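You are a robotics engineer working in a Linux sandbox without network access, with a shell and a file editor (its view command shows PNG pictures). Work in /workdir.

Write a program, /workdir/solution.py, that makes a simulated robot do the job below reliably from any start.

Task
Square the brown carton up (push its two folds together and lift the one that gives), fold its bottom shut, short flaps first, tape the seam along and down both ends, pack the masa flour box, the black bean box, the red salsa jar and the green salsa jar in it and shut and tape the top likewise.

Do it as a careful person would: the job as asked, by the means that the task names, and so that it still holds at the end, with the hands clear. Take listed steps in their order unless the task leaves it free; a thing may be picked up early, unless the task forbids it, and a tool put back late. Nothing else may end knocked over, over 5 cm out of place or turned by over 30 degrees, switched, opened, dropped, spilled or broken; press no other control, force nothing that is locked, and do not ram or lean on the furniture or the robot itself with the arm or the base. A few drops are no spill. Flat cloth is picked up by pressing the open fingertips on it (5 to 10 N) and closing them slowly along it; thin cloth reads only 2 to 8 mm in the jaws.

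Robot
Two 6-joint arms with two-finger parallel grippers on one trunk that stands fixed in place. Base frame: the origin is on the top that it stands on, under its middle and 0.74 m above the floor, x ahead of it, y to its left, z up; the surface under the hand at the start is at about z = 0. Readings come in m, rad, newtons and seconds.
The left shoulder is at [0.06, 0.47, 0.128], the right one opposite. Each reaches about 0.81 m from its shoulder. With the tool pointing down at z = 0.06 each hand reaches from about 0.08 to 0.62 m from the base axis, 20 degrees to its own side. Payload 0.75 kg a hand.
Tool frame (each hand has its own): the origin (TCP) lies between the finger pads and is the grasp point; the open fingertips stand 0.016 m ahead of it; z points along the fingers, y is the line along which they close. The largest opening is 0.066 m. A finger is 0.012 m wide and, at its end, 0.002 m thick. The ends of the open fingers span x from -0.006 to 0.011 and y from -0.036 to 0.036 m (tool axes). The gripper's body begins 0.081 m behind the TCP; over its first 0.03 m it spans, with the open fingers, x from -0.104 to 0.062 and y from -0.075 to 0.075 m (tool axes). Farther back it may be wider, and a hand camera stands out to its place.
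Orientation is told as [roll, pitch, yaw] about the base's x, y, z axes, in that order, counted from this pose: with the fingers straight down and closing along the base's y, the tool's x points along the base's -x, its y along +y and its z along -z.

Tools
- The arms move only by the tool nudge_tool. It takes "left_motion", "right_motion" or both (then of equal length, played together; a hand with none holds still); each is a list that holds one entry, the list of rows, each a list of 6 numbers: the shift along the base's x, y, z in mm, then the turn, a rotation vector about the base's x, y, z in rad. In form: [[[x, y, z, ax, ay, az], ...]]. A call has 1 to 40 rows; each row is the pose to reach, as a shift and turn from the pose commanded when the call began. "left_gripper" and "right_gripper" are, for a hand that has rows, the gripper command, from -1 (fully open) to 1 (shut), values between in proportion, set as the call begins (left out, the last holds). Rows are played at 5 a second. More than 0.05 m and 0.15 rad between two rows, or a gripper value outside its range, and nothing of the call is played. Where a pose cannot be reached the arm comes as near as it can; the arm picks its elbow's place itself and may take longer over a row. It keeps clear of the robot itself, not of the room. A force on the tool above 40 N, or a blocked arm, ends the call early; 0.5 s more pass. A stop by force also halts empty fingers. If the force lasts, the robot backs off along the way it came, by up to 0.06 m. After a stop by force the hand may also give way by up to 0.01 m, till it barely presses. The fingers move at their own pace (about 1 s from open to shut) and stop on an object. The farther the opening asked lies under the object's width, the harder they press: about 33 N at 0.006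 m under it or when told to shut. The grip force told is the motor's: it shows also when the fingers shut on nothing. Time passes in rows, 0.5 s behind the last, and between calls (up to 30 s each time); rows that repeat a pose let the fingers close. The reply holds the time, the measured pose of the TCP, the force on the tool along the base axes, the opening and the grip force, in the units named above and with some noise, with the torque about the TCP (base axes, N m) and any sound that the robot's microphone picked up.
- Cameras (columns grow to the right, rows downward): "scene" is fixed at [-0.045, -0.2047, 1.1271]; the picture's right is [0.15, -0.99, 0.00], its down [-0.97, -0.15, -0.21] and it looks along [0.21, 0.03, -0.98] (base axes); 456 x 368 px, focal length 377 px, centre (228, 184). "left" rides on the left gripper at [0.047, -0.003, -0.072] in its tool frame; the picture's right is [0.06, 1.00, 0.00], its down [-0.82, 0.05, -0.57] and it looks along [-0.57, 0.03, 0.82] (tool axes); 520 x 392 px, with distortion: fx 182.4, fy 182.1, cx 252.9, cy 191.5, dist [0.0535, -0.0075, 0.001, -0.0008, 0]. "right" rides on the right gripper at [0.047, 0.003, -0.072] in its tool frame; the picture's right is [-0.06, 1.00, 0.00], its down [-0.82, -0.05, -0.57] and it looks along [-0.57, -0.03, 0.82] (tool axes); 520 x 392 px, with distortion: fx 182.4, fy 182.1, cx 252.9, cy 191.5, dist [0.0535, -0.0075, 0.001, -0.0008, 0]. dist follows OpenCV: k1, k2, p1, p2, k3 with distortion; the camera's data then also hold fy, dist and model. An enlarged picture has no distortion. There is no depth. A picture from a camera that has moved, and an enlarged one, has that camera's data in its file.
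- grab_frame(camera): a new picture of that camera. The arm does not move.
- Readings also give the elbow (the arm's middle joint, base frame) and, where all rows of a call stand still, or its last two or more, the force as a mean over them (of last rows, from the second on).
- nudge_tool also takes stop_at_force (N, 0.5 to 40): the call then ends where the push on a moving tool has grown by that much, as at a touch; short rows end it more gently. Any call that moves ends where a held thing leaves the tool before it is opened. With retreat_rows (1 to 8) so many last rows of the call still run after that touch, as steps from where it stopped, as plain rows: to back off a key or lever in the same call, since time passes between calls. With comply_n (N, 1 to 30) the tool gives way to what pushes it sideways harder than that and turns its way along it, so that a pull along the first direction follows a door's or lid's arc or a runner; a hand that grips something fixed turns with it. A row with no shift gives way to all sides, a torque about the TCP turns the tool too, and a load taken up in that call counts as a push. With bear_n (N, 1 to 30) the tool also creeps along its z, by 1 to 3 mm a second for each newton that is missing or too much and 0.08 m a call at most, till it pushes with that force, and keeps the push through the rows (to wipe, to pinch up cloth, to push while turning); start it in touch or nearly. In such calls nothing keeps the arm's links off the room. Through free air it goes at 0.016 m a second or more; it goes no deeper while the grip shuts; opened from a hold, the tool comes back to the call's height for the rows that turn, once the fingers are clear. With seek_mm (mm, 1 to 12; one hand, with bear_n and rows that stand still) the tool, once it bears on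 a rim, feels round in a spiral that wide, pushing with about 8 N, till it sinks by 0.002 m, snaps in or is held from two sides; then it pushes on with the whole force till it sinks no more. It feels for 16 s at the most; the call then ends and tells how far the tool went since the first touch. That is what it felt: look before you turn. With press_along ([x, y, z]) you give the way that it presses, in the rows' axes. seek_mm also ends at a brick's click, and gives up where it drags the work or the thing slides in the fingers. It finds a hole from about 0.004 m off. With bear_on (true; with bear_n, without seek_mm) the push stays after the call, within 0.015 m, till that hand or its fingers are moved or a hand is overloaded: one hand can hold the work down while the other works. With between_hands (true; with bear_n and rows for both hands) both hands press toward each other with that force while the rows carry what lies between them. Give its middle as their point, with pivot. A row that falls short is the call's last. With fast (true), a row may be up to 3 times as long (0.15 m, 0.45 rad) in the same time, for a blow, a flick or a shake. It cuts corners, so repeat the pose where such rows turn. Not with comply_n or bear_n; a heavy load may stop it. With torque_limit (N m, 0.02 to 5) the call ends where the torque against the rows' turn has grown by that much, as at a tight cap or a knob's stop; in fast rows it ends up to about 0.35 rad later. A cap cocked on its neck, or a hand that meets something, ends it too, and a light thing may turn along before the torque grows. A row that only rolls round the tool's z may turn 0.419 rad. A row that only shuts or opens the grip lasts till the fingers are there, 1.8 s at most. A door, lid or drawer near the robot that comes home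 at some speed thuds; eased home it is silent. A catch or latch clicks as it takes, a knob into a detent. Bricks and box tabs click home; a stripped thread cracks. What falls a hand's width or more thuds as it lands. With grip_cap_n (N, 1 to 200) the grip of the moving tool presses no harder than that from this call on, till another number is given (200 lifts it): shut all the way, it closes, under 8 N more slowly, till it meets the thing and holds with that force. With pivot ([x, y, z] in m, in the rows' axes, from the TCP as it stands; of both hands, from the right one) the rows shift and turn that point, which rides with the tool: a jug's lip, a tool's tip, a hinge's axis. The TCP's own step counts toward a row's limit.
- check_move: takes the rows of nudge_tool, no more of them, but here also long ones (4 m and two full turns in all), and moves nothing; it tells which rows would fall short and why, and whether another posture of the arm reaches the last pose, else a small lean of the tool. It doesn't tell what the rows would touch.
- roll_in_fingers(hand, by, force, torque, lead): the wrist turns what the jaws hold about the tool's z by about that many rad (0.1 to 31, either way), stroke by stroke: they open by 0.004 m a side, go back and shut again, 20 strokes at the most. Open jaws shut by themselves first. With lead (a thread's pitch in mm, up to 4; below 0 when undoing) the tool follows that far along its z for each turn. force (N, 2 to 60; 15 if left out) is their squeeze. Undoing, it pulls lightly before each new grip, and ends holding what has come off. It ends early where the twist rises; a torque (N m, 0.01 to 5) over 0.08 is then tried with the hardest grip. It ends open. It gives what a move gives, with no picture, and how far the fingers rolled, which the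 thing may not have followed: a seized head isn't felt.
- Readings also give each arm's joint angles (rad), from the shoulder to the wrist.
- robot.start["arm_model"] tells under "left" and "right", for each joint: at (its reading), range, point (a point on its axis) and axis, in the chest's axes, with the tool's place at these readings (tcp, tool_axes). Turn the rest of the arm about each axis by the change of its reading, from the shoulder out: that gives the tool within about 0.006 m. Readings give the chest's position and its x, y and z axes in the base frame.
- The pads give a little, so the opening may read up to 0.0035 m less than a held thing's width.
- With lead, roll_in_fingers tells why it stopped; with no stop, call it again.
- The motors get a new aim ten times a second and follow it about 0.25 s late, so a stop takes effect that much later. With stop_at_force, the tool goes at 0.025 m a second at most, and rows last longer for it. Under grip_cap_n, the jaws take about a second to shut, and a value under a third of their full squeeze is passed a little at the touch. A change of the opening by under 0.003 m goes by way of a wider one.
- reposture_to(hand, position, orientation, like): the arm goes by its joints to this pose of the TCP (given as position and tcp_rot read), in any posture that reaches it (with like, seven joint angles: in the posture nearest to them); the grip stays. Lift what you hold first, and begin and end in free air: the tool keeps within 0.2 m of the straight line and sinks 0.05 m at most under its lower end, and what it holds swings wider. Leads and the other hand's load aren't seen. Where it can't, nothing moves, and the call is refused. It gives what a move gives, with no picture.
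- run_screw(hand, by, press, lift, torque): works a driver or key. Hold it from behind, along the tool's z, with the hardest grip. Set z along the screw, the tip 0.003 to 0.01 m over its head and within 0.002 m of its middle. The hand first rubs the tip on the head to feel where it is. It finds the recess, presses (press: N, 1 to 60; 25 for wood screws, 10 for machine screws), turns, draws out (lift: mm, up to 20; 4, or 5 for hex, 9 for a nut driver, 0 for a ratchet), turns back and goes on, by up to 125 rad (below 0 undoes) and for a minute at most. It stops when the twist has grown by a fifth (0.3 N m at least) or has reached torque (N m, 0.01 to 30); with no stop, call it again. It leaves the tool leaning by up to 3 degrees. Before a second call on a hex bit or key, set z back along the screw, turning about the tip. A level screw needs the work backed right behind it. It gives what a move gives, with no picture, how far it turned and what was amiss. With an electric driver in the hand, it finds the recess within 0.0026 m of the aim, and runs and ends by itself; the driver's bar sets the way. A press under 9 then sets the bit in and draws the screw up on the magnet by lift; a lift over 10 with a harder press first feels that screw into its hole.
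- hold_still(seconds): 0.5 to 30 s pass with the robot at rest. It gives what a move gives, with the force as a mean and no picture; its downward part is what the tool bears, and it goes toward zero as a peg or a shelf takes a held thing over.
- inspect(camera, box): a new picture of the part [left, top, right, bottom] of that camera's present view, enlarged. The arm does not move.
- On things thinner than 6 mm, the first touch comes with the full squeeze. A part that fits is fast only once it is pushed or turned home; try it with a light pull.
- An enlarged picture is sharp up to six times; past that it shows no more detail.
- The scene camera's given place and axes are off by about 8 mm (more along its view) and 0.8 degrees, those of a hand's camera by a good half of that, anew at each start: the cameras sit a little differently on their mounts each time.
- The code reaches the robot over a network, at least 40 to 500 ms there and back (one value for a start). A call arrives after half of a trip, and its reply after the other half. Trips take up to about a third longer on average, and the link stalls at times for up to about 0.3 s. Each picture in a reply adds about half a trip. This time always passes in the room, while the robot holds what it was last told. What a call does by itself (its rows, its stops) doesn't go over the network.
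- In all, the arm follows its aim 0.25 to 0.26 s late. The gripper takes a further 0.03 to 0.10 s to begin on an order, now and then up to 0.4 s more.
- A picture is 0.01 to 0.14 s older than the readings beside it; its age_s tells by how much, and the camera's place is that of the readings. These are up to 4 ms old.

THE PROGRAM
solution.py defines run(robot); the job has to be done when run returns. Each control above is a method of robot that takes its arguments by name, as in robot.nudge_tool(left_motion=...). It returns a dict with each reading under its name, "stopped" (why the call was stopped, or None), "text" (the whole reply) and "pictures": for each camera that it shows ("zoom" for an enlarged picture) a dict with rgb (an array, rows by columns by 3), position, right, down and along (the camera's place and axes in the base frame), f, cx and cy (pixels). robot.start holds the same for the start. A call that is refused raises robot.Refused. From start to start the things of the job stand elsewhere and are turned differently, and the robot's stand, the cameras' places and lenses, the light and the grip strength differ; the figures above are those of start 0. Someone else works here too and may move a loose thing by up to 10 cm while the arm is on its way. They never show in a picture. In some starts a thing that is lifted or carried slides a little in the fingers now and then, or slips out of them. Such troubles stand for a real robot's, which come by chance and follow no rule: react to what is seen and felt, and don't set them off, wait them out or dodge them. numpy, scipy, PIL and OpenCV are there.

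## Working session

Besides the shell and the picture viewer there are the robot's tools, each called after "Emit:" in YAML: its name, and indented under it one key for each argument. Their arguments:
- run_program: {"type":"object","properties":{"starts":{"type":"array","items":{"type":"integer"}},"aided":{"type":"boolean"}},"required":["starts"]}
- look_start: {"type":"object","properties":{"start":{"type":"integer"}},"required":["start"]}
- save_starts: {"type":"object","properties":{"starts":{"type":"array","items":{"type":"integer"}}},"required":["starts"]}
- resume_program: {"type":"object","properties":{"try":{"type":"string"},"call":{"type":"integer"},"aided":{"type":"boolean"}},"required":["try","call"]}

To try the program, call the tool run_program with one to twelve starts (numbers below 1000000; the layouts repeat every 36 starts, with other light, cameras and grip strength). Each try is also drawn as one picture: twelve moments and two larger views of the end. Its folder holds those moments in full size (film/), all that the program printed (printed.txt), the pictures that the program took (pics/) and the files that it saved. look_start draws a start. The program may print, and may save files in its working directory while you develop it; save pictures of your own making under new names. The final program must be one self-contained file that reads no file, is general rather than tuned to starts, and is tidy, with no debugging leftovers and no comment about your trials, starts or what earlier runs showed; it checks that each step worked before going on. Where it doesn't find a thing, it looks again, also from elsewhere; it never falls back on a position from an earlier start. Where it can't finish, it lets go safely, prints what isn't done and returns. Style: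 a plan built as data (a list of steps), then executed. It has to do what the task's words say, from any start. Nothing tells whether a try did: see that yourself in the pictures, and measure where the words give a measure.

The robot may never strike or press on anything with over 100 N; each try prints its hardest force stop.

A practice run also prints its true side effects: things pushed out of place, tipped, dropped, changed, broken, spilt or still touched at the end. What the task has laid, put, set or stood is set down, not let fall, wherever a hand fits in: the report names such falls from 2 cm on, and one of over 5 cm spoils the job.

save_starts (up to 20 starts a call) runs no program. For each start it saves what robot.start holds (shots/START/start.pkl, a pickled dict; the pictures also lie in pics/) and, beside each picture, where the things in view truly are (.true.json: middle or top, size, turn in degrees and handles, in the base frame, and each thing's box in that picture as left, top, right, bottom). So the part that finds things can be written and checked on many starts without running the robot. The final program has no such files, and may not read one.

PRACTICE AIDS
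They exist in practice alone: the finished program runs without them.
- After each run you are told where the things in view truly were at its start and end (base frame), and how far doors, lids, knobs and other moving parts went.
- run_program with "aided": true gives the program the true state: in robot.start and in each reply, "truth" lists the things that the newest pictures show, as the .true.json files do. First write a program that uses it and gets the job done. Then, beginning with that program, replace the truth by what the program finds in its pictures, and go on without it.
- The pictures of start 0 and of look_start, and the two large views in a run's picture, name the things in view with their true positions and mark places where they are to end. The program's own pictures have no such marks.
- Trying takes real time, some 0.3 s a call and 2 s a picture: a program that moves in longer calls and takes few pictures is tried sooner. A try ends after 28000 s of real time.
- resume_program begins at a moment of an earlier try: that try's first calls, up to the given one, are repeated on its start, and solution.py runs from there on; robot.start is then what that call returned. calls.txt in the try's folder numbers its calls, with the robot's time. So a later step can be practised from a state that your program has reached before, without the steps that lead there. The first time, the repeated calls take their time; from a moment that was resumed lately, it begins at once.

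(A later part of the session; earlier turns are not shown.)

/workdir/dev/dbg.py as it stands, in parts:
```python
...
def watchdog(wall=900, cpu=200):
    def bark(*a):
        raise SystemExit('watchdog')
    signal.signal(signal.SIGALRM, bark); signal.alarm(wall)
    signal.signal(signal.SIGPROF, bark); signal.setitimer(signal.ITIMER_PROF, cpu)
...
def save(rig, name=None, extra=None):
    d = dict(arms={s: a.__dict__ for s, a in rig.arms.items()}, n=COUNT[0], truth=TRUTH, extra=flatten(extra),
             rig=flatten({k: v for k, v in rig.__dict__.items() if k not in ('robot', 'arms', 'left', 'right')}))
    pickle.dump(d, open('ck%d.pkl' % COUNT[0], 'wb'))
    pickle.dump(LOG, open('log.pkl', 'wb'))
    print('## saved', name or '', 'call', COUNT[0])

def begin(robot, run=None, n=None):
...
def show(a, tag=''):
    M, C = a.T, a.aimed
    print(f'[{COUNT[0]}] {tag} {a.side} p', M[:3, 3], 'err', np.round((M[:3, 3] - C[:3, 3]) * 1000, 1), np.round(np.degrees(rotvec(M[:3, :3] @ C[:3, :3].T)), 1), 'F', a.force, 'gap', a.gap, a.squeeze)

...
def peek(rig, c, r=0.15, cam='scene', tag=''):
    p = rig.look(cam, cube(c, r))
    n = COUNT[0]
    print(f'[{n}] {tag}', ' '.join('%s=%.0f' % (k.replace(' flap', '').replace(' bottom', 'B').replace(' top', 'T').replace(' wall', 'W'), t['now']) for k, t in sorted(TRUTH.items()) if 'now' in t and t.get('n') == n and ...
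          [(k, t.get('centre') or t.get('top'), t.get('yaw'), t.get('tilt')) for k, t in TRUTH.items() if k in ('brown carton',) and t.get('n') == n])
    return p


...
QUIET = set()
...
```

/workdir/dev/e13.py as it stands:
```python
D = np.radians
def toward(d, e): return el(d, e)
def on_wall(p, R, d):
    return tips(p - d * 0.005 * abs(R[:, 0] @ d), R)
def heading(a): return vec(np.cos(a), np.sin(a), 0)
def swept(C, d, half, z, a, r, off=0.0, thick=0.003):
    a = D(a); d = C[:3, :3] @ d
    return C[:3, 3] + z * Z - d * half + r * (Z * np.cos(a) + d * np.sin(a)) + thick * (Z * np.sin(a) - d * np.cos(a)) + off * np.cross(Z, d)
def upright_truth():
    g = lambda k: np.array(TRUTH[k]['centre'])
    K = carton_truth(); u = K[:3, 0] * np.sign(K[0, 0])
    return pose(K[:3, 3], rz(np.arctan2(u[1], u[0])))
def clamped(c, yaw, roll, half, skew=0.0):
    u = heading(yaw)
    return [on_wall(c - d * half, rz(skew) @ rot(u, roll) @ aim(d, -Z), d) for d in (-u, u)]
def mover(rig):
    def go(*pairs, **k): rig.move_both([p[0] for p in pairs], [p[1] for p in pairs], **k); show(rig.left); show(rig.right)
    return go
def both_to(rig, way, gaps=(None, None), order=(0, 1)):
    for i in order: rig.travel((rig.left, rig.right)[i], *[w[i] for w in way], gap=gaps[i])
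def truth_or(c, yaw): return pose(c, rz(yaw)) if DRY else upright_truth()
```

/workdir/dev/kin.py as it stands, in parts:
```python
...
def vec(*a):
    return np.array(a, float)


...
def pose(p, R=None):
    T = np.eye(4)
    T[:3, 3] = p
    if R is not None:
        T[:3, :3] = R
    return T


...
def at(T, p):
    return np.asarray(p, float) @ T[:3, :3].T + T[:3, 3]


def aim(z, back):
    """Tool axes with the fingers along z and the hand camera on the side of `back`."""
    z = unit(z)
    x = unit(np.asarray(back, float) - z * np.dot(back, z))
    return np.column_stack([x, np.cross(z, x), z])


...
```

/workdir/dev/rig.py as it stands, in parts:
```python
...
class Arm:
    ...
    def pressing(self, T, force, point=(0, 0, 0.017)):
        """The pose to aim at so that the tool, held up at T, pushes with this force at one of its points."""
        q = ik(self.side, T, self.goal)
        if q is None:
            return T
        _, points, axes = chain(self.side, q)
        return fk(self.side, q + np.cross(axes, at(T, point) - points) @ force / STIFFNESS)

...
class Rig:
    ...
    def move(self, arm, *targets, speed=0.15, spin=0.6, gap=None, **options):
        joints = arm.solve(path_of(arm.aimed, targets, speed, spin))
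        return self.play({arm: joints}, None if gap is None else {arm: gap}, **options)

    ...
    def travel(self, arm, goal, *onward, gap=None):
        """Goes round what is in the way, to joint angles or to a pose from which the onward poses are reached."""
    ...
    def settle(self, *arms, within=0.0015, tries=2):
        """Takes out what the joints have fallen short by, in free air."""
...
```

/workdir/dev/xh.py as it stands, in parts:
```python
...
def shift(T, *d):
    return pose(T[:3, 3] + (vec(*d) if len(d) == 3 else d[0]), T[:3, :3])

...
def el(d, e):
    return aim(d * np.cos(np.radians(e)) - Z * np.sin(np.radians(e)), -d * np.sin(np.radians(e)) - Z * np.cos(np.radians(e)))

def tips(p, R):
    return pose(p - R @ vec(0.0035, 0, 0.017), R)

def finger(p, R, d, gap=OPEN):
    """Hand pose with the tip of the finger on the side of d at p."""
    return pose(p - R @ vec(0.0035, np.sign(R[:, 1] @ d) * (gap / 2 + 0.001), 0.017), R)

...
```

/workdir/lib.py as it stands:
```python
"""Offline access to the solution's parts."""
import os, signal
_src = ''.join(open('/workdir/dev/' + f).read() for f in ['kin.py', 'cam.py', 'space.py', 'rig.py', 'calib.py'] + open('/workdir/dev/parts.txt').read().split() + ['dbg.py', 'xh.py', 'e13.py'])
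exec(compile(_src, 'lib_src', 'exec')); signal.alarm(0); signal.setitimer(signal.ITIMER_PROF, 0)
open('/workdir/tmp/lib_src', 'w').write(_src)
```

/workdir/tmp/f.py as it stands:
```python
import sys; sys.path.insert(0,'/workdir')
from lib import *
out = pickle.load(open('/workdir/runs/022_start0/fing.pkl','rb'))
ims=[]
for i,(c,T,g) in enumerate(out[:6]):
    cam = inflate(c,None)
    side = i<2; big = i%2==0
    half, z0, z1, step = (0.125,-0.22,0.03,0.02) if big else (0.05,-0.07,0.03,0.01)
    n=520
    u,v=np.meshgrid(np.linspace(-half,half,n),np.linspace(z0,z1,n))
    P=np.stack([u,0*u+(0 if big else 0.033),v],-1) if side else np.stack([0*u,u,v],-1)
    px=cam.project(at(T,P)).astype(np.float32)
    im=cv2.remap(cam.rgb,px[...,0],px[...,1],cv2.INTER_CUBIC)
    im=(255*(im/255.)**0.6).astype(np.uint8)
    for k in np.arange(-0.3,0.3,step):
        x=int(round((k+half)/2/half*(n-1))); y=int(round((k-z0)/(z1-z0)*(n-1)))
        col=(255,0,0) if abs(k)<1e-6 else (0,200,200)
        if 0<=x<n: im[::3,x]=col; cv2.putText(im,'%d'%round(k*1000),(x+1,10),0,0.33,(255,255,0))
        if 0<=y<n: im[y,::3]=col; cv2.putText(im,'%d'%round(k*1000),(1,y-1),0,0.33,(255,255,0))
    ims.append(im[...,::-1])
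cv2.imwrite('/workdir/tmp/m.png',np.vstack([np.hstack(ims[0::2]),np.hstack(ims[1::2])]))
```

```bash
cd /workdir/dev; for f in e3 e9 e14 e19 tp e30 pb e32; do echo "##### $f"; cat $f.py; done
```

```text
##### e3
def run(robot):
    watchdog(600)
    rig, _ = begin(robot, 8, 99)
    L, R = rig.left, rig.right
    carry(rig, L, (0.267, 0.111), np.radians(159), SHOULDER['left'] + 0.38 * vec(np.cos(.55), np.sin(.55), 0), 0, False)
    rig.swing({L: REST['left']})
    A = down(vec(0.17, -0.2, 0.06), 1.3)
    rig.swing({R: A}); rig.settle(R)
    rig.move(R, shift(A, 0, 0, -0.037), speed=0.04); show(R)
    rig.move(R, shift(A, 0.02, 0.0, -0.037), shift(A, 0.02, 0.04, -0.037), shift(A, 0.07, 0.197, -0.039), speed=0.08); show(R)
    rig.move(R, shift(A, 0.07, 0.197, 0.02))
    rig.swing({R: REST['right']})
    peek(rig, (0.25, 0, 0), 0.2)
    print([(k, t['pivot'], t['axis']) for k, t in TRUTH.items() if 'wall' in k])
    save(rig)
    w = TRUTH['back wall']; u = np.cross(w['axis'], Z); u = unit(u * np.sign(u[1])); rf = np.array(w['pivot']) * vec(1, 1, 0); lf = rf + 0.36 * u
    print(u, rf, lf)
    RL, RR = aim(-u * 0.5 - Z, u), aim(u * 0.5 - Z, -u)
    tip = lambda p, R: pose(p - R[:, 2] * 0.016, R)
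    rig.swing({L: tip(lf + 0.025 * u + 0.05 * Z, RL), R: tip(rf - 0.025 * u + 0.05 * Z, RR)})
    rig.move_both([tip(lf + 0.025 * u + 0.007 * Z, RL)], [tip(rf - 0.025 * u + 0.007 * Z, RR)]); rig.settle(L, R); show(L); show(R)
    rig.look('left'); rig.look('right')
    for d in (0.012, 0.006, 0.002, -0.002):
        rig.move_both([tip(lf + d * u + 0.007 * Z, RL)], [tip(rf - d * u + 0.007 * Z, RR)]); show(L); show(R)
    peek(rig, (0.25, 0, 0), 0.2)
    save(rig)
    hinge = rf + 0.15 * u
    for a in (8, 20, 35, 50, 70, 90):
        a = np.radians(a)
        rig.move(R, tip(hinge + 0.146 * (-u * np.cos(a) + Z * np.sin(a)) + 0.005 * Z, RR), speed=0.05); show(R); show(L)
        peek(rig, (0.25, 0, 0.05), 0.2)
    rig.move(R, shift(R.aimed, 0, -0.1, 0.0), speed=0.05)
    peek(rig, (0.25, 0, 0.05), 0.2)
##### e9
def run(robot):
    watchdog(600)
    rig, _ = begin(robot, 9, 118)
    L, R = rig.left, rig.right
    C = vec(0.25, 0.03, 0.06)
    peek(rig, C, 0.2)
    lf, w, th = lying(); print(lf, w, th)
    rf = lf + 0.36 * w; hinge = lf + 0.21 * w
    def arc(r, a):
        a = np.radians(a)
        return hinge + 0.0037 * Z + r * (w * np.cos(a) + Z * np.sin(a))
    def edge(d, e): return aim(d * np.cos(np.radians(e)) - Z * np.sin(np.radians(e)), np.cross(w, Z))
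    RL, RR = edge(w, 45), edge(-w, 60)
    l = lambda p: finger(p, RL, -w, 0.012); r = lambda p: finger(p, RR, w)
    rig.swing({L: l(lf - 0.025 * w + 0.05 * Z), R: r(rf + 0.025 * w + 0.05 * Z)}, {L: 0.012}); rig.settle(L, R)
    rig.move_both([l(lf - 0.012 * w + 0.003 * Z)], [r(rf + 0.012 * w + 0.009 * Z)]); rig.settle(L, R, within=0.0007); show(L); show(R)
    rig.move_both([l(lf + 0.004 * w + 0.003 * Z)], [r(rf - 0.005 * w + 0.009 * Z)], speed=0.03); show(L); show(R)
    rig.look('left', cube(lf, 0.015)); rig.look('right', cube(rf, 0.015))
    for a in (8, 14, 20, 26, 35):
        rig.move(R, r(arc(0.145, a)), speed=0.05); show(R)
        peek(rig, C, 0.2)
    if TRUTH['left wall']['now'] < 10 and 'dry' not in os.getcwd(): return
    rig.move(R, r(arc(0.145, 45)), r(arc(0.143, 60)), r(arc(0.14, 70)), r(arc(0.134, 80)), r(arc(0.12, 88)), r(arc(0.113, 93)), speed=0.05); show(R); show(L)
    peek(rig, C, 0.2)
    save(rig)
    rig.move(L, shift(L.aimed, -0.12 * w + 0.01 * Z))
    peek(rig, C, 0.2)
    def press(a): return r(arc(0.15 - 0.036 / np.sin(np.radians(a)), a) + 0.003 * w)
    rig.move(R, press(105), press(115), press(125), speed=0.05); show(R)
    peek(rig, C, 0.2)
    rig.move(R, press(115), press(105), r(arc(0.14, 90)), r(arc(0.17, 70)), r(arc(0.19, 50)), speed=0.08)
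    peek(rig, C, 0.2)
    rig.call('hold_still', seconds=5)
    peek(rig, C, 0.2)
    print(lying())
    save(rig)
##### e14
def run(robot):
    watchdog(600)
    rig, _ = begin(robot, 24, 148)
    L, R = rig.left, rig.right; go = mover(rig)
    truth_boxes(rig)
    C = carton_truth(); c, u = C[:3, 3], C[:3, 0]; yaw = np.arctan2(u[1], u[0])
    rig.boxes['carton'] = (C, vec(0.118, 0.078, 0.126))
    spot = vec(0.24, 0.0, 0.127); y1 = D(80); y2 = D(15)
    way = [clamped(c + 0.02 * Z, yaw, 0, 0.145), clamped(c + 0.005 * Z, yaw, 0, 0.13), clamped(c + 0.005 * Z, yaw, 0, 0.102),
           clamped(c + 0.09 * Z, yaw, 0, 0.102)] + [clamped(spot + 0.045 * Z, y1, D(r), 0.102) for r in (30, 60, 90)] + [clamped(spot, y1, D(90), 0.102), clamped(spot, y1, D(90), 0.14)]
    C = pose(spot, rz(y1))
    def flaps(a, e, r=0.05): return [tips(swept(C, d, 0.105, 0.047, a, r, thick=0.005), el(C[:3, :3] @ d, e)) for d in (-X, X)]
    crease = [flaps(-40, 25)] + [flaps(a, 35 + 0.2 * a) for a in np.linspace(-10, 105, 9)]
    both_to(rig, way + crease, (OPEN, OPEN), (1, 0))
    QUIET.add('carton')
    go(way[1]); rig.settle(L, R)
    go(way[2], speed=0.04)
    go(*way[3:-2], speed=0.1)
    go(*way[-2:], speed=0.05)
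    peek(rig, spot, 0.2)
    go(*crease[:2]); go(*crease[2:], speed=0.08); peek(rig, spot, 0.2)
    way = [clamped(spot, y1, D(90), 0.135), clamped(spot, y1, D(90), 0.102)] + [clamped(spot + 0.012 * Z, y1 + (y2 - y1) * s, D(90), 0.102, D(35) * s) for s in np.linspace(0, 1, 7)] + [clamped(spot, y2, D(90), 0.102, D(35)), clamped(spot, y2, D(90), 0.13, D(35))]
    go(*crease[::-1], way[0]); peek(rig, spot, 0.2)
    go(way[1], speed=0.04); go(*way[2:-2], speed=0.1); go(*way[-2:], speed=0.05)
    peek(rig, spot, 0.2)
    C = truth_or(spot, y2); print(C)
    rig.boxes['carton'] = (C, vec(0.108, 0.078, 0.126))
    save(rig, extra=C)
    shut(rig, C)

def shut(rig, C):
    L, R = rig.left, rig.right; go = mover(rig); spot = C[:3, 3]
    f, s = C[:3, 0], C[:3, 1]
    def near(a, r, tilt, side, up=0): return finger(swept(C, X, 0.105, 0.047, a, r, thick=0.003 + 0.007 * np.cos(D(a))) - side * s + up * Z, el(s, 90 - tilt), -f)
    def far(a, r, tilt, side, up=0): return finger(swept(C, -X, 0.105, 0.047, a, r, thick=0.003 + 0.001 * np.cos(D(a))) + side * s + up * Z, el(-s, 90 - tilt), -f)
    way = [(far(-12, 0.058, 24, 0, 0.035), near(-12, 0.058, 24, 0, 0.035))]
    for a, rl, rr, tilt, side in ((-12, 58, 58, 24, 0), (0, 58, 58, 24, 0), (15, 56, 58, 24, 0), (30, 54, 58, 24, 0), (45, 50, 58, 22, 0), (60, 45, 58, 14, 12), (75, 38, 58, 5, 22), (90, 32, 58, 0, 25)):
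        way.append((far(a, rl / 1000, tilt, side / 1000 * 1.5), near(a, rr / 1000, tilt, side / 1000 * 0.8)))
    way += [(far(96, 0.032, 0, 0.038), near(88, 0.071, 0, 0.02)), (far(96, 0.032, 0, 0.038), near(95, 0.071, 0, 0.02))]
    both_to(rig, way)
    go(way[1]); rig.settle(L, R)
    go(*way[2:7], speed=0.06); peek(rig, spot + 0.05 * Z, 0.17)
    go(*way[7:], speed=0.06); peek(rig, spot + 0.05 * Z, 0.17)
    rig.move(L, shift(L.aimed, 0.03 * Z + 0.02 * f), far(0, 0.07, 15, 0.038, 0.02)); peek(rig, spot + 0.05 * Z, 0.17)
    save(rig, extra=C)
    def long(d, a, r, along, e=35, up=0): return tips(swept(C, d, 0.075, 0.051, a, r) + along * f + up * Z - 0.004 * (C[:3, :3] @ d) * np.cos(D(a)), el(C[:3, :3] @ d, e))
    way = [long(-Y, a, 0.055 - 0.00015 * a, 0.02, 19) for a in np.linspace(-30, 92, 12)]
    rig.travel(L, *way)
    rig.move(L, *way[1:7], speed=0.06); show(R); show(L); peek(rig, spot + 0.05 * Z, 0.17)
    rig.move(L, *way[7:], speed=0.06); show(R); show(L); peek(rig, spot + 0.05 * Z, 0.17)
    save(rig, extra=C)
##### e19
def side_grip(a=-0.175, k=-0.004): return hand(vec(a, 0.037, k), -Z, -X)
def raised(G, angle, up=0.0):
    edge = at(G, vec(0.012, 0, -0.029)); Rn = rot(G[:3, 1], angle)
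    return pose(edge + Rn @ (G[:3, 3] - edge) + up * Z, Rn @ G[:3, :3])
def shut(rig, C):
    L, R = rig.left, rig.right; go = mover(rig); spot = C[:3, 3]
    f, s = C[:3, 0], C[:3, 1]
    pk = lambda: peek(rig, spot + 0.05 * Z, 0.17)
    def far(a, up=0): return finger(swept(C, -X, 0.105, 0.046, a, 0.069, thick=0.001) + 0.02 * s + up * Z, el(-s, 90), f)
    def near(a, up=0): return finger(swept(C, X, 0.105, 0.046, a, 0.035, thick=0.001) - 0.038 * s + up * Z, el(s, 90), f)
    way = [(far(40, 0.03), shift(near(30, 0.04), -0.02 * f)), (far(42), near(35)), (far(55), near(55)), (far(70), near(75, -0.002)), (far(82), near(96, -0.006)), (far(90, -0.014), near(96, -0.008))]
    both_to(rig, way)
    go(way[1]); rig.settle(L, R)
    go(*way[2:], speed=0.05); pk()
    rig.move(R, near(55), shift(near(35, 0.045), -0.012 * f)); pk()
    rig.move(L, far(90, -0.026), speed=0.05); show(L)
    def long(d, a, r, along, e=35, up=0): return tips(swept(C, d, 0.075, 0.05, a, r, thick=0.004) + along * f + up * Z, el(C[:3, :3] @ d, e))
    way = [long(Y, a, np.interp(a, (45, 90), (0.064, 0.05)), 0.0, 18) for a in np.linspace(-25, 102, 12)]
    rig.travel(R, *way)
    for w in (way[1:5], way[5:7], way[7:]):
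        rig.move(R, *w, speed=0.06); show(R); show(L); pk()
    save(rig, extra=C)
    rig.move(L, shift(L.aimed, 0.06 * Z), shift(L.aimed, 0.125 * Z + 0.03 * s))
    brace = lambda out: on_wall(at(C, vec(0, -0.078 - out, 0.025)), el(s, 15), s)
    rig.move(R, shift(R.aimed, 0.035 * Z - 0.02 * s), shift(R.aimed, 0.04 * Z - 0.08 * s), brace(0.02), brace(0)); show(R); pk()
    way = [long(-Y, a, 0.058, 0.0, 60) for a in np.linspace(-30, 102, 12)]
    rig.travel(L, shift(way[0], 0.04 * Z), *way)
    rig.move(L, *way[:7], speed=0.06); show(R); show(L); pk()
    rig.move(L, *way[7:], speed=0.06); show(R); show(L); pk()
    rig.move(L, *way[-2:5:-1], shift(way[6], 0.04 * Z))
    rig.move(R, brace(0.05)); pk()
    save(rig, extra=C)
    C = truth_or(spot, D(16)); f, s = C[:3, 0], C[:3, 1]
    Rs = aim(-Z * np.cos(D(7)) + f * np.sin(D(7)), f)
    way = [tips(at(C, vec(-0.055, 0, 0.053 + h)), Rs) for h in (0.07, 0.05, -0.016)]
    rig.travel(L, *way); rig.settle(L)
    rig.move(L, *way[1:], speed=0.05); show(L); pk()
    save(rig, extra=C)
def fetch(rig, C):
    L, R = rig.left, rig.right; f, s = C[:3, 0], C[:3, 1]
    G = gun_truth(); H = side_grip()
    way = [shift(G @ H, 0.07 * Z), G @ H] + [raised(G, D(a), 0.001) @ H for a in range(15, 61, 15)] + [shift(raised(G, D(65), 0.04), 0, 0.04, 0) @ H, shift(raised(G, D(90), 0.1), 0, 0.25, 0) @ H]
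    work = [gun_at(at(C, vec(0.12, -0.1, 0.08)), -f, D(-5)) @ H]
    rig.travel(R, *way, *work, gap=0.05); rig.settle(R)
    rig.move(R, way[1], speed=0.08); rig.grip(R, 0); show(R)
    R.burden = vec(-0.06, 0, 0, 0.3)
    rig.move(R, *way[2:], *work, speed=0.1); show(R)
    peek(rig, R.T[:3, 3] - 0.05 * Z, 0.2)
    return gun_in_hand(R)[1]
##### tp
def taper(rig, C, H):
    R = rig.right; f, s = C[:3, 0], C[:3, 1]
    QUIET.update(['carton', 'red tape gun', 'carton leaflet'])
    R.burden = vec(-0.06, 0, 0, 0.45)
    def g(x, y, z, lean, F=0, a=90, tilt=0, yaw=0):
        n = f * np.cos(D(a)) + Z * np.sin(D(a))
        G = gun_at(at(C, vec(x, y, z)) - F * 0.001 * (n @ f) * f, -f, D(lean))
        G[:3, :3] = rz(D(yaw)) @ rot(-f, D(tilt)) @ G[:3, :3]
        return R.pressing(G @ H, -F * n, inv(H)[:3, 3])
    def go(*w, speed=0.04, spin=0.4, say=True):
        rig.move(R, *[g(*p) for p in w], speed=speed, spin=spin); G = inv(C) @ R.T @ inv(H)
        if say or "rip" in rig.heard: print(COUNT[0], np.round(w[-1], 3).tolist(), np.round(G[:3, 3] * 1000, 1), 'tilt %.1f' % np.degrees(G[2, 2]), R.force, R.gap)
    return go
def where(rig, C, H):
    G = inv(C) @ rig.right.T @ inv(H); return np.round(G[:3, 3] * 1000, 1)
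##### e30
def run(robot):
    watchdog(800)
    rig, (C, H) = begin(robot, 37, 207)
    L, R = rig.left, rig.right; f, s = C[:3, 0], C[:3, 1]; spot = C[:3, 3]
    go = taper(rig, C, H)
    rig.boxes['carton'] = (C, vec(0.108, 0.078, 0.055))
    T = shift(L.aimed, 0.015 * Z); rig.move(L, L.pressing(T, -17 * Z), speed=0.05); show(L)
    Yc = lambda x: 0.0065 - 0.022 * x
    last = [None]
    def hop(x, z, lean, a, F):
        n = vec(np.cos(D(a)), np.sin(D(a))) * 0.006
        for dy, more in ((0, 0), (-0.007, 1), (0.007, 1)):
            y = Yc(x) + dy
            up = (x + n[0], y, z + n[1], lean)
            go(*([last[0]] if last[0] else []), up, (x, y, z, lean, F + more, a), speed=0.06); last[0] = up
            if 'rip' in rig.heard: return
    go((0.14, 0.004, 0.07, -5), (0.135, 0.004, 0.003, -15), speed=0.1); rig.settle(R)
    for z in (0.003, 0.016, 0.028, 0.041): hop(0.12, z, -15, 0, 4)
    go(last[0], (0.126, 0.004, 0.058, -10), (0.12, 0.004, 0.075, -5), (0.098, 0.004, 0.073, -5)); last[0] = None
    xs = 0.09625 - 0.0175 * np.arange(12)
    for x in xs[:5]: hop(x, 0.066, -5, 90, 5)
    peek(rig, spot + 0.05 * Z, 0.17)
    save(rig, extra=(C, H))
    rig.move(L, shift(T, 0.008 * Z), speed=0.05)
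    rig.move(L, shift(L.aimed, 0.03 * Z + 0.01 * s), shift(L.aimed, 0.07 * Z + 0.18 * s))
    for x in xs[5:]: hop(x, 0.066, np.interp(x, (-0.1, 0.02), (30, -5)), 90, 5)
    way = [tips(at(C, vec(0.05, 0, 0.054 + h)), aim(-Z, -f)) for h in (0.05, 0.01, -0.001)]; way[-1] = L.pressing(way[-1], -14 * Z)
    rig.travel(L, *way); rig.move(L, *way[1:], speed=0.05); show(L)
    y = Yc(-0.11)
    go(last[0], (-0.1, y, 0.075, 35), (-0.126, y, 0.072, 50), (-0.127, y, 0.045, 55)); last[0] = None
    for z in (0.041, 0.028, 0.016, 0.003): hop(-0.12, z, 55, 180, 4)
    go((-0.135, y, 0, 55), (-0.145, y, 0, 30), (-0.16, y, 0, 15));  go((-0.16, y - 0.12, 0.05, 15))
    rig.move(L, way[0])
    rig.boxes['carton'] = (C, vec(0.125, 0.095, 0.07))
    watch(rig, L, at(C, vec(0.26, 0.16, 0.10)), at(C, vec(0.1, 0, 0.03))); peek(rig, at(C, vec(0.09, 0, 0.03)), 0.08, 'left')
    peek(rig, spot + 0.05 * Z, 0.13)
    save(rig, extra=(C, H))
##### pb
def put_back(rig, G, H):
    R = rig.right
    way = [shift(G @ H, 0.07 * Z), shift(G @ H, 0.001 * Z)] + [raised(G, D(a), 0.002) @ H for a in range(15, 61, 15)] + [shift(raised(G, D(65), 0.04), 0, 0.04, 0) @ H, shift(raised(G, D(90), 0.1), 0, 0.25, 0) @ H]
    rig.move(R, *way[:0:-1], speed=0.1); show(R)
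    R.burden = np.zeros(4)
    rig.grip(R, 0.05); rig.move(R, way[0])
##### e32
def run(robot):
    watchdog(800)
    rig, (C, H) = begin(robot, 55, 252)
    L, R = rig.left, rig.right; f, s = C[:3, 0], C[:3, 1]; spot = C[:3, 3]; go = mover(rig)
    yaw = D(-87); G = pose(vec(0.328, -0.435, 0.03) + rz(yaw) @ vec(0.141, -0.055, 0), rz(yaw))
    put_back(rig, G, H)
    peek(rig, G[:3, 3], 0.2); truth_boxes(rig); QUIET.update(['carton', 'red tape gun'])
    rig.boxes['red tape gun'] = (pose((0.328, -0.435, 0.03), rz(yaw)), vec(0.155, 0.065, 0.03))
    rig.boxes['carton'] = (C, vec(0.108, 0.078, 0.126))
    save(rig, extra=C)
    def held(c, roll, e, half):
        Q = rot(s, D(roll)); out = []
        for d in (-s, s):
            Rh = aim(d, Z) @ ry(D(-e))
            out.append(on_wall(c + Q @ (-0.005 * Z) - d * half, Q @ Rh, d))
        return out
    up = lambda z: vec(*spot[:2], z); high = up(0.185)
    way = [held(spot, 0, 15, 0.11), held(spot, 0, 15, 0.074), held(high, 0, 0, 0.074)] + [held(high, r, 0, 0.074) for r in range(30, 181, 30)]
    land = [held(up(z), 180, -15, 0.074) for z in (0.1, 0.08, 0.07, 0.062, 0.056, 0.053)] + [held(up(0.053), 180, -15, 0.10)]
    both_to(rig, way + land, (OPEN, OPEN), (1, 0)); rig.settle(L, R)
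    go(way[1], speed=0.04); go(*way[2:], speed=0.1); peek(rig, spot, 0.2)
    for w in land: go(w, speed=0.05); print(TRUTH['brown carton']['centre'])
    peek(rig, spot, 0.2)
    C = pose(up(0.052), C[:3, :3]) if DRY else upright_truth(); f, s = C[:3, 0], C[:3, 1]; print(C)
    rig.boxes['carton'] = (C, vec(0.108, 0.078, 0.126))
    save(rig, extra=C)
    for axis, half, z, back, end in ((Y, 0.075, 0.051, s, -90), (X, 0.105, 0.047, -f, -52)):
        def flaps(a, h=0): return [tips(swept(C, d, half, z, a, 0.058, thick=-0.006) + h * Z, aim(-Z * np.cos(D(t)) + (C[:3, :3] @ d) * np.sin(D(t)), back)) for d, t in ((-axis, 15 if axis is Y else 0), (axis, 22 if axis is Y else 15))]
        way = [flaps(15, 0.035)] + [flaps(a) for a in np.linspace(15, end, 8)]
        if axis is Y: both_to(rig, way)
        else: both_to(rig, way, order=(0, 1))
        rig.settle(L, R); print(L.q, R.q)
        go(*way[1:], speed=0.06); print(L.q, R.q)
        go(*way[-2:2:-1], way[0]); peek(rig, spot, 0.2)
        rig.travel(R, REST['right'])
    C = C if DRY else upright_truth(); f, s = C[:3, 0], C[:3, 1]; print(C)
    save(rig, extra=C)
    for name, x, y, back, w in (('masa flour box', -0.05, -0.021, -f, 0.045), ('black bean box', 0.052, -0.019, -f, 0.04), ('red salsa jar', -0.044, 0.039, s, 0.054), ('green salsa jar', 0.044, 0.039, s, 0.054)):
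        t = TRUTH[name]; h = t['size'][2]; p = vec(*t['centre'][:2], h - 0.001); del rig.boxes[name]
        A = down(p, best_yaw(L, p, D(t['yaw']), 'jar' in name))
        B = pose(at(C, vec(x, y, -0.044 + h - 0.001)), aim(-Z, back))
        over = pose(at(C, vec(x * 0.6, 0.1, 0.195)), rot(f, D(-15)) @ B[:3, :3])
        into = [over, shift(B, 0.105 * Z + 0.02 * s), shift(B, 0.08 * Z), B]
        rig.travel(L, shift(A, 0.05 * Z), A, gap=OPEN); rig.settle(L); rig.move(L, A, speed=0.08); rig.grip(L, 0); show(L, name)
        L.burden = vec(0, 0, 0.035, 0.2)
        rig.move(L, shift(A, 0.17 * Z)); rig.travel(L, *into); rig.move(L, *into[1:-1], speed=0.1); rig.settle(L); show(L)
        rig.move(L, B, speed=0.06); show(L); L.burden = np.zeros(4)
        rig.grip(L, w + 0.005); rig.move(L, *into[-2::-1]); rig.travel(L, REST['left'])
        peek(rig, spot, 0.2); print(at(inv(C), TRUTH[name]['centre']), TRUTH[name]['yaw'], TRUTH[name].get('tilt'))
    save(rig, extra=C if DRY else upright_truth())
```

```bash
cd /workdir; cat mk.sh dry.py mont.py pr.sh lib.py truthlib.py; cat tmp/a.py; ls runs | tail -8; ls runs/057_start0; nproc; free -g
```

```text
#!/bin/bash
cd /workdir/dev; cat kin.py cam.py space.py rig.py calib.py $(cat parts.txt) dbg.py "$@" > ../solution.py; python3 -m py_compile ../solution.py
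#!/usr/bin/env python3
"""Kinematic dry run of solution.py (experiments with truth from a checkpoint): reach errors only."""
import sys, os, pickle, numpy as np, runpy, io, contextlib
os.makedirs('/workdir/tmp/dry', exist_ok=True); os.chdir('/workdir/tmp/dry')
g = {'__name__': 'sol'}; exec(compile(open('/workdir/solution.py').read(), '/workdir/solution.py', 'exec'), g)
start = pickle.load(open('/workdir/shots/0/start.pkl', 'rb'))
class Robot:
    start = start
    class Refused(Exception): pass
def call(self, name, **args):
    g['COUNT'][0] += 1
    if name == 'nudge_tool':
        for a in self.arms.values():
            a.raw = a.goal - a.offset; a.told = g['fk'](a.side, a.raw)
        return {'text': '', 'stopped': None}
    if name == 'reposture_to': return {}
    cam = args.get('camera', 'scene')
    return {'pictures': {cam: start['pictures'][cam], 'zoom': start['pictures'][cam]}, 'text': '', 'stopped': None}
g['Rig'].call = call
g['save'] = lambda *a, **k: None
out = io.StringIO()
try:
    with contextlib.redirect_stdout(out):
        g['run'](Robot())
    print(out.getvalue() if len(sys.argv) > 1 else '\n'.join(l for l in out.getvalue().split('\n') if '~~' in l), '\ndry run OK, calls', g['COUNT'][0])
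except BaseException as e:
    import traceback
    print(out.getvalue() if len(sys.argv) > 1 else '')
    print('Error', repr(e), [(f.lineno, f.line[:90]) for f in traceback.extract_tb(e.__traceback__)[1:3]])
#!/usr/bin/env python3
"""mont.py run pattern cols width [first:last:step] -> tmp/m.png"""
import sys, glob, cv2, numpy as np, os
run = sorted(glob.glob(f'/workdir/runs/{sys.argv[1]}*'))[-1] if sys.argv[1]!='last' else sorted(glob.glob('/workdir/runs/*'))[-1]
fs=[]
for pat in sys.argv[2].split(','):
    fs += glob.glob(f'{run}/pics/*{pat}*.png') if not pat.startswith('/') else glob.glob(f'{run}{pat}')
fs=sorted(set(fs), key=lambda f:(int(''.join(c for c in os.path.basename(f).split('_')[0] if c.isdigit()) or 0),f))
cols, w = int(sys.argv[3]), int(sys.argv[4])
if len(sys.argv) > 5:
    a=sys.argv[5]
    if ':' in a: fs = fs[slice(*[int(x) if x else None for x in a.split(':')])]
    elif '-' in a:
        lo,hi=map(int,a.split('-')); fs=[f for f in fs if lo<=int(os.path.basename(f).split('_')[0])<=hi]
    else: fs=[f for f in fs if int(os.path.basename(f).split('_')[0]) in map(int,a.split(','))]
h = int(w * 0.78)
ims = []
for f in fs:
    im = cv2.resize(cv2.imread(f), (w, h), interpolation=cv2.INTER_AREA)
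    cv2.putText(im, os.path.basename(f)[:-4], (3, 14), 0, 0.5, (0, 0, 255), 1)
    ims.append(im)
while len(ims) % cols: ims.append(np.zeros((h, w, 3), np.uint8))
cv2.imwrite('/workdir/tmp/m.png', np.vstack([np.hstack(ims[i:i + cols]) for i in range(0, len(ims), cols)]))
print(run, len(fs))
#!/bin/bash
d=$(ls -d /workdir/runs/* | tail -1); cut -c1-${2:-175} $d/printed.txt | head -${1:-40}
"""Offline access to the solution's parts."""
import os, signal
_src = ''.join(open('/workdir/dev/' + f).read() for f in ['kin.py', 'cam.py', 'space.py', 'rig.py', 'calib.py'] + open('/workdir/dev/parts.txt').read().split() + ['dbg.py', 'xh.py', 'e13.py'])
exec(compile(_src, 'lib_src', 'exec')); signal.alarm(0); signal.setitimer(signal.ITIMER_PROF, 0)
open('/workdir/tmp/lib_src', 'w').write(_src)
from lib import *
import json, glob, pickle
def start_truth(i):
    out = {}
    for f in glob.glob(f'/workdir/shots/{i}/pics/*.true.json'):
        d = json.load(open(f))
        for t in (d if isinstance(d, list) else d.get('things') or list(d.values())[0]): out[t['name'].replace('brown carton ', '')] = t
    return out
from truthlib import *
import matplotlib; matplotlib.use('Agg'); import matplotlib.pyplot as plt
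data={}
rng=np.random.default_rng(0)
for i in range(18):
    T=start_truth(i); st=pickle.load(open(f'shots/{i}/start.pkl','rb')); cam=Camera(st['pictures']['scene'])
    im=cam.rgb.astype(float)
    def get(P):
        px=cam.project(P).round().astype(int); ok=(px>=0).all(1)&(px<im.shape[1::-1]).all(1); return im[px[ok,1],px[ok,0]]
    tab=get(np.c_[rng.uniform(.1,.45,2000),rng.uniform(-.1,.35,2000),np.zeros(2000)]); ref=np.median(tab[tab.max(1)<250],0)
    def add(k,v): data.setdefault(k,[]).append(np.log((v+2)/(ref+2)))
    add('table',tab[:300])
    from scipy.ndimage import gaussian_filter
    def blob(c,test,r=7):
        u,v=cam.project(np.array(c)).round().astype(int); p=im[max(v-r,0):v+r+1,max(u-r,0):u+r+1].reshape(-1,3); return p
    for k,n in (('masa','masa flour box'),('bean','black bean box'),('lid','red salsa jar'),('lid','green salsa jar')):
        t=T[n]; add(k,blob(np.array(t['centre'])+(t['size'][2]/2 if k=='lid' else 0.01)*Z,None,4 if k=='lid' else 6))
    if 'back wall' in T: add('card',blob(T['left wall']['centre'],None,10))
    if 'red tape gun' in T: add('gun',blob(np.array(T['red tape gun']['handles'][0])+(0,0,.01),None,2)); 
    print(i,ref,end='; ')
fig,ax=plt.subplots(1,2,figsize=(14,6))
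for k,v in data.items():
    v=np.vstack(v); v=v[rng.permutation(len(v))[:1500]]
    ax[0].scatter(v[:,0]-v[:,1],v[:,1]-v[:,2],s=2,label=k); ax[1].scatter(v[:,0]-v[:,2],v.mean(1),s=2)
ax[0].legend(markerscale=6); ax[0].set_xlabel('r-g'); ax[0].set_ylabel('g-b'); ax[0].grid(); ax[1].grid(); ax[1].set_xlabel('r-b'); plt.tight_layout(); plt.savefig('tmp/m.png',dpi=85)
050_start0
051_start0
052_start0
053_start0
054_start0
055_start0
056_start0
057_start0
calls.txt
ck256.pkl
ck275.pkl
ck294.pkl
ck342.pkl
film
film.png
log.pkl
pics
printed.txt
solution.py
2
               total        used        free      shared  buff/cache   available
Mem:               3           0           3           0           0           3
Swap:              0           0           0
```

```bash
cd /workdir; python3 - <<'E'
import cv2,numpy as np
ims=[cv2.imread(f'shots/{i}/pics/000_scene.png') for i in range(12)]
print([im.shape for im in ims][:3])
cv2.imwrite('tmp/m.png',np.vstack([np.hstack([cv2.resize(im,(456,368)) for im in ims[i:i+4]]) for i in (0,4,8)]))
E
ls shots/0/pics; ls runs/057_start0/pics runs/007_start0/pics; cat shots/0/pics/000_scene.true.json | head -c 3500
```

```text
[(368, 456, 3), (368, 456, 3), (368, 456, 3)]
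000_left.json
000_left.png
000_left.true.json
000_right.json
000_right.png
000_right.true.json
000_scene.json
000_scene.png
000_scene.true.json
runs/007_start0/pics:
000_left.json
000_left.png
000_right.json
000_right.png
000_scene.json
000_scene.png
002_zoom.json
002_zoom.png
004_right.json
004_right.png
007_right.json
007_right.png
010_right.json
010_right.png
013_right.json
013_right.png
015_right.json
015_right.png
018_right.json
018_right.png
020_right.json
020_right.png
024_zoom.json
024_zoom.png
026_zoom.json
026_zoom.png
029_zoom.json
029_zoom.png
032_zoom.json
032_zoom.png
034_zoom.json
034_zoom.png
037_zoom.json
037_zoom.png
039_zoom.json
039_zoom.png
042_zoom.json
042_zoom.png
047_zoom.json
047_zoom.png
048_zoom.json
048_zoom.png
049_zoom.json
049_zoom.png

runs/057_start0/pics:
308_zoom.json
308_zoom.png
312_zoom.json
312_zoom.png
324_zoom.json
324_zoom.png
332_zoom.json
332_zoom.png
341_zoom.json
341_zoom.png
352_zoom.json
352_zoom.png
366_zoom.json
366_zoom.png
380_zoom.json
380_zoom.png
391_zoom.json
391_zoom.png
404_zoom.json
404_zoom.png
{"time_s": 0.0, "things": [{"name": "masa flour box", "centre": [0.235, 0.176, 0.038], "size": [0.085, 0.045, 0.075], "yaw": 149.0, "tilt": 0, "foot_top_z": [0.0, 0.075], "box": [97, 134, 134, 171]}, {"name": "brown carton inside", "top": [0.012, -0.191, 0.079], "size": [0.198, 0.138], "yaw": -89.0}, {"name": "black bean box", "centre": [0.312, -0.132, 0.033], "size": [0.07, 0.04, 0.065], "yaw": 86.0, "tilt": 0, "foot_top_z": [0.0, 0.065], "box": [208, 133, 234, 156]}, {"name": "red salsa jar", "centre": [0.41, 0.084, 0.036], "size": [0.054, 0.054, 0.072], "yaw": 130.0, "tilt": 0, "foot_top_z": [0.0, 0.072], "box": [147, 91, 168, 116]}, {"name": "green salsa jar", "centre": [0.223, -0.033, 0.036], "size": [0.054, 0.054,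 0.072], "yaw": 179.0, "tilt": 0, "foot_top_z": [0.0, 0.072], "box": [173, 156, 194, 179]}, {"name": "red tape gun", "centre": [0.328, -0.435, 0.029], "size": [0.307, 0.125, 0.058], "yaw": -87.0, "tilt": 0, "foot_top_z": [0.0, 0.058], "handles": [[0.305, -0.343, 0.029]], "box": [270, 134, 366, 182]}, {"name": "brown carton back top flap", "centre": [0.147, -0.339, 0.011], "handles": [[0.177, -0.339, 0.011]], "moves": "turns", "axis": [-0.01, 1.0, 0.0], "pivot": [0.109, -0.34, 0.011], "now": 0.0, "shut_open": [90.0, 0.0], "box": [246, 192, 317, 227]}, {"name": "brown carton back wall", "centre": [0.058, -0.34, 0.011], "moves": "turns", "axis": [-1.0, -0.01, 0.0], "pivot": [0.059, -0.445, 0.009], "now": 178.0, "shut_open": [90.0, 0.0], "box": [240, 217, 310, 262]}, {"name": "brown carton front top flap", "centre": [0.145, -0.189, 0.002], "handles": [[0.175, -0.189, 0.002]], "moves": "turns", "axis": [0.01, -1.0, 0.0], "pivot": [0.107, -0.19, 0.002], "now": 0.0, "shut_open": [90.0, 0.0], "box": [200, 186, 249, 217]}, {"name": "brown carton left top flap", "centre": [0.141, -0.159, 0.008], "handles": [[0.171, -0.159, 0.008]], "moves": "turns", "axis": [-0.01, 1.0, -0.03], "pivot": [0.103, -0.16, 0.008], "now": 0.0, "shut_open": [90.0, 0.0], "box": [196, 187, 247, 218]}, {"name": "brown carton back bottom flap", "centre": [-0.031, -0.341, 0.011], "handles": [[-0.06, -0.376, 0.011]], "moves": "turns", "axis": [0.01, -1.0, 0.0], "pivot": [0.007, -0.341, 0.011], "now": 0.0, "shut_open": [90.0, 0.0], "box": [238, 252, 311, 288]}, {"name": "carton leaflet", "centre": [0.603, -0.216, 0.133], "size": [0.42, 0.193, 0.265], "yaw": -76.0, "tilt": 0, "foot_top_z": [0.0, 0.265], "box": [188, 0, 345, 100]}, {"name": "brown carton left wall", "centre": [0.056, -0.16, 0.008], "moves": "turns",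 "axis": [-1.0, -0.01, 0.0], "pivot": [0.057, -0.235, 0.009], "now": 2.0, "shut_open": [90.0, 0.0], "box": [189, 211, 244, 250]}]}
```

View /workdir/tmp/m.png

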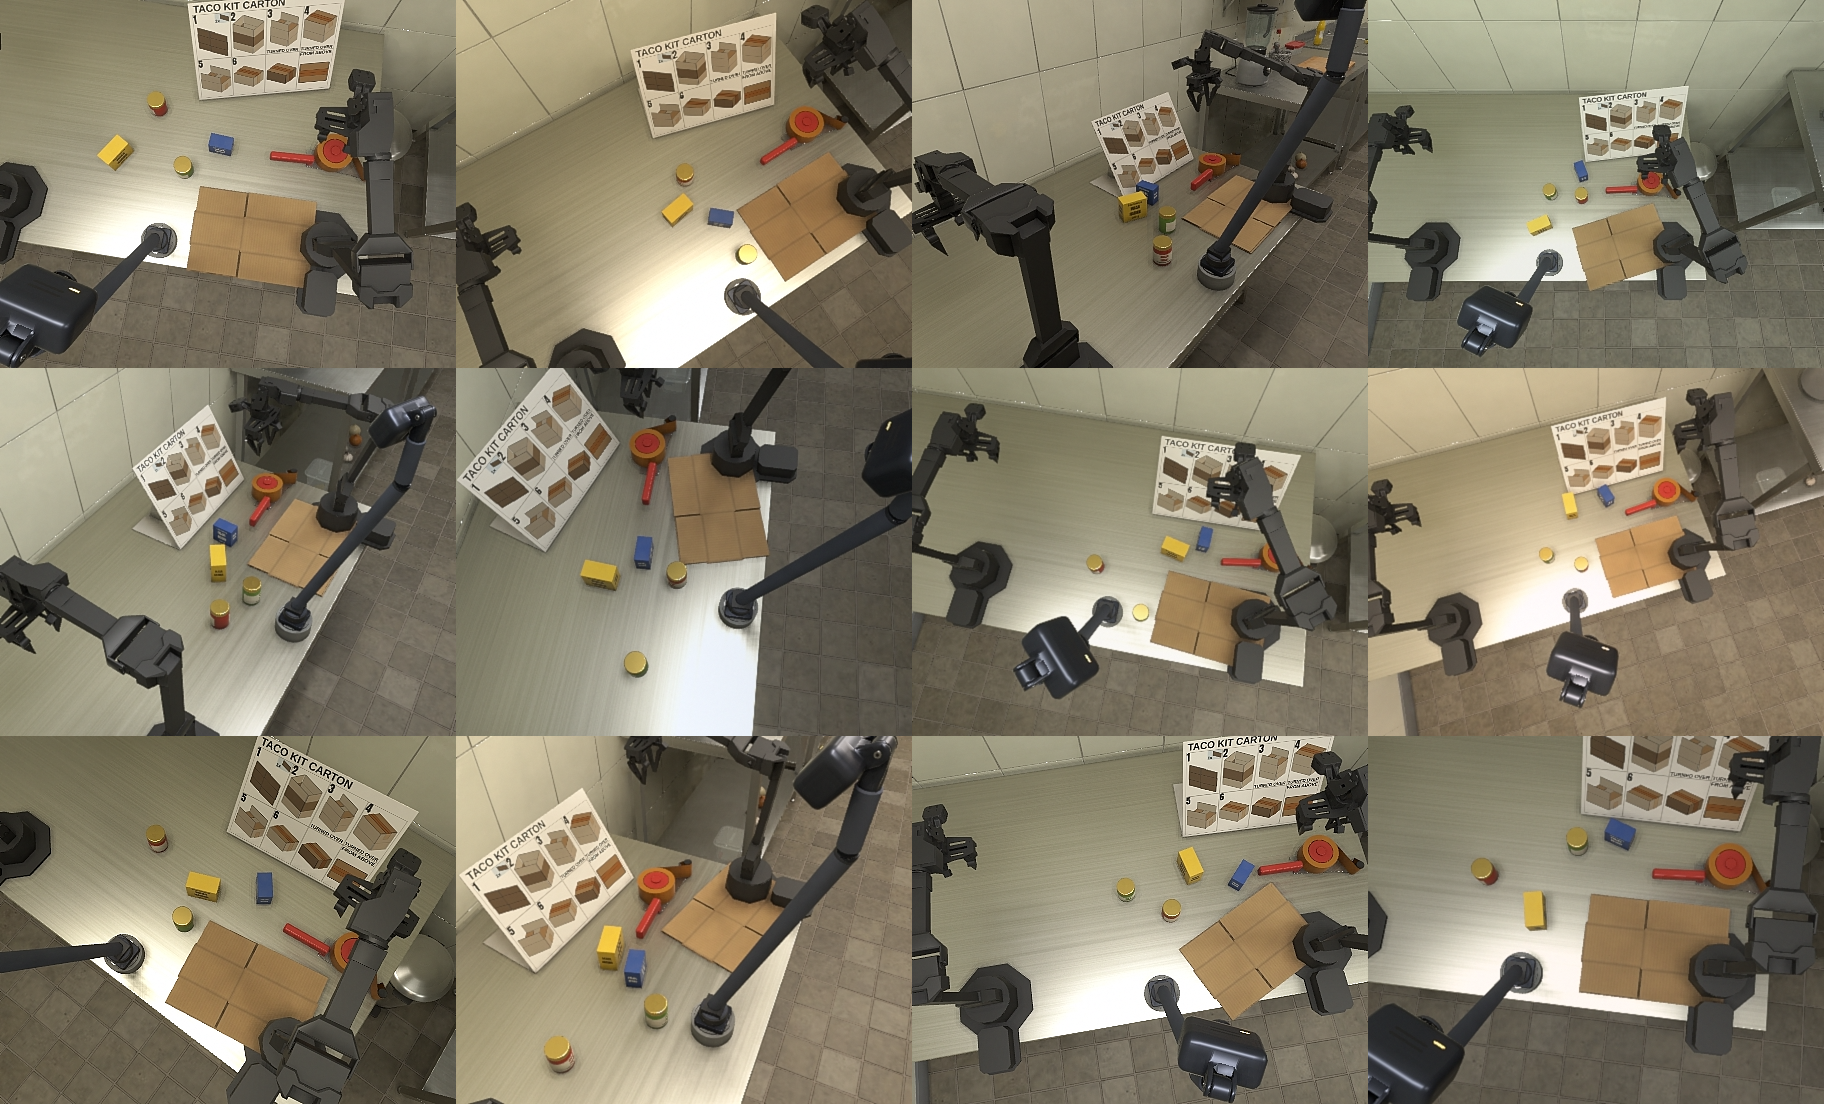

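```bash
cd /workdir/dev; cat > e33.py <<'E'
def run(robot):
    watchdog(800)
    rig, C = begin(robot, 57, 342)
    L, R = rig.left, rig.right; f, s = C[:3, 0], C[:3, 1]; spot = C[:3, 3]; go = mover(rig)
    print(C); QUIET.update(['carton', 'red tape gun'])
    pk = lambda: peek(rig, spot + 0.05 * Z, 0.17)
    def far(a, up=0, r=0.069, y=0.02): return finger(swept(C, -X, 0.105, 0.046, a, r, thick=0.001) + y * s + up * Z, el(-s, 90), f)
    def near(a, up=0, r=0.035, y=0.038): return finger(swept(C, X, 0.105, 0.046, a, r, thick=0.001) - y * s + up * Z, el(s, 90), f)
    way = [(far(-30, 0.035, 0.06), near(-30, 0.035, 0.06)), (far(-30, 0, 0.06), near(-30, 0, 0.06)), (far(-10, 0, 0.058, 0.01), near(-15, 0, 0.058, 0.02)), (far(15, 0, 0.06, 0.01), near(10, 0, 0.05, 0.02)),
           (far(42, 0, 0.065), near(35, 0, 0.04)), (far(55), near(55)), (far(70), near(75, -0.002)), (far(82), near(96, -0.006)), (far(90, -0.014), near(96, -0.008))]
    both_to(rig, way)
    rig.settle(L, R); go(way[1], speed=0.06); pk()
    go(*way[2:5], speed=0.05); pk()
    go(*way[5:], speed=0.05); pk()
    rig.move(R, near(55), shift(near(35, 0.045), -0.012 * f)); pk()
    rig.move(L, far(90, -0.026), speed=0.05); show(L)
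    def long(d, a, r, along, e=35, up=0): return tips(swept(C, d, 0.075, 0.05, a, r, thick=0.004) + along * f + up * Z, el(C[:3, :3] @ d, e))
    way = [long(Y, a, np.interp(a, (45, 90), (0.06, 0.05)), 0.0, 18) for a in np.linspace(-65, 102, 14)]
    rig.boxes['carton'] = (C @ pose((0, 0, 0)), vec(0.125, 0.125, 0.12))
    rig.travel(R, shift(way[0], -0.02 * s), *way)
    for w in (way[:7], way[7:]):
        rig.move(R, *w, speed=0.06); show(R); show(L); pk()
    save(rig, extra=C)
    hold = long(Y, 90, 0.045, 0.0, 18, -0.002); rig.move(R, R.pressing(hold, -12 * Z), speed=0.05)
    rig.move(L, shift(L.aimed, 0.06 * Z), shift(L.aimed, 0.125 * Z + 0.03 * s))
    way = [long(-Y, a, 0.056, 0.0, np.interp(a, (-60, 0), (62, 62))) for a in np.linspace(-70, 102, 14)]
    rig.travel(L, shift(way[0], 0.06 * Z + 0.02 * s), shift(way[0], 0.02 * s), *way)
    rig.move(L, shift(way[0], 0.02 * s), *way[:7], speed=0.06); show(R); show(L); pk()
    rig.move(L, *way[7:], speed=0.06); show(R); show(L); pk()
    rig.move(L, *way[-2:7:-1], shift(way[8], 0.04 * Z)); pk()
    Rs = aim(-Z * np.cos(D(7)) + f * np.sin(D(7)), f)
    way = [tips(at(C, vec(-0.055, 0, 0.053 + h)), Rs) for h in (0.07, 0.05, -0.001)]; way[-1] = L.pressing(way[-1], -17 * Z)
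    rig.boxes['carton'] = (C, vec(0.108, 0.078, 0.1))
    rig.travel(L, *way); rig.settle(L)
    rig.move(L, *way[1:], speed=0.05); show(L); pk()
    rig.move(R, shift(hold, 0.015 * Z), shift(hold, 0.04 * Z - 0.08 * s)); pk()
    save(rig, extra=C)
E
../mk.sh xh.py e13.py e33.py; ../dry.py
```

```text
   ~~ 344 right {'pole': -10}
   ~~ 345 right {'pole': -10}
   ~~ 347 right {'pole': -7}
   ~~ 349 left {'arm': -3}
   ~~ 349 right {'arm': -3}
   ~~ 351 right {'arm': -3}
   ~~ 355 right {'arm': 3}
   ~~ 357 right {'arm': -8}
   ~~ 359 right {'arm': -7}
   ~~ 360 left {'arm': -4}
   ~~ 369 left {'arm': 1}
   ~~ 371 right {'arm': -8} 
dry run OK, calls 372
```

```bash
cd /workdir/dev; python3 - <<'E'
import re
s=open('e33.py').read()
s=s.replace("near(-30, 0.035, 0.06)), (far(-30, 0, 0.06), near(-30, 0, 0.06)), (far(-10, 0, 0.058, 0.01), near(-15, 0, 0.058, 0.02)), (far(15, 0, 0.06, 0.01), near(10, 0, 0.05, 0.02))","near(-22, 0.035, 0.06)), (far(-30, 0, 0.06), near(-22, 0, 0.06)), (far(-10, 0, 0.058, 0.01), near(-10, 0, 0.058)), (far(15, 0, 0.06, 0.01), near(10, 0, 0.05))")
open('e33.py','w').write(s)
E
../mk.sh xh.py e13.py e33.py; ../dry.py
```

```text
   ~~ 344 right {'pole': -3}
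   ~~ 345 right {'pole': -3}
   ~~ 347 right {'pole': 1}
   ~~ 349 left {'arm': -3}
   ~~ 349 right {'arm': -3}
   ~~ 351 right {'arm': -3}
   ~~ 355 right {'arm': 3}
   ~~ 357 right {'arm': -8}
   ~~ 359 right {'arm': -7}
   ~~ 360 left {'arm': -4}
   ~~ 369 left {'arm': 1}
   ~~ 371 right {'arm': -8} 
dry run OK, calls 372
```

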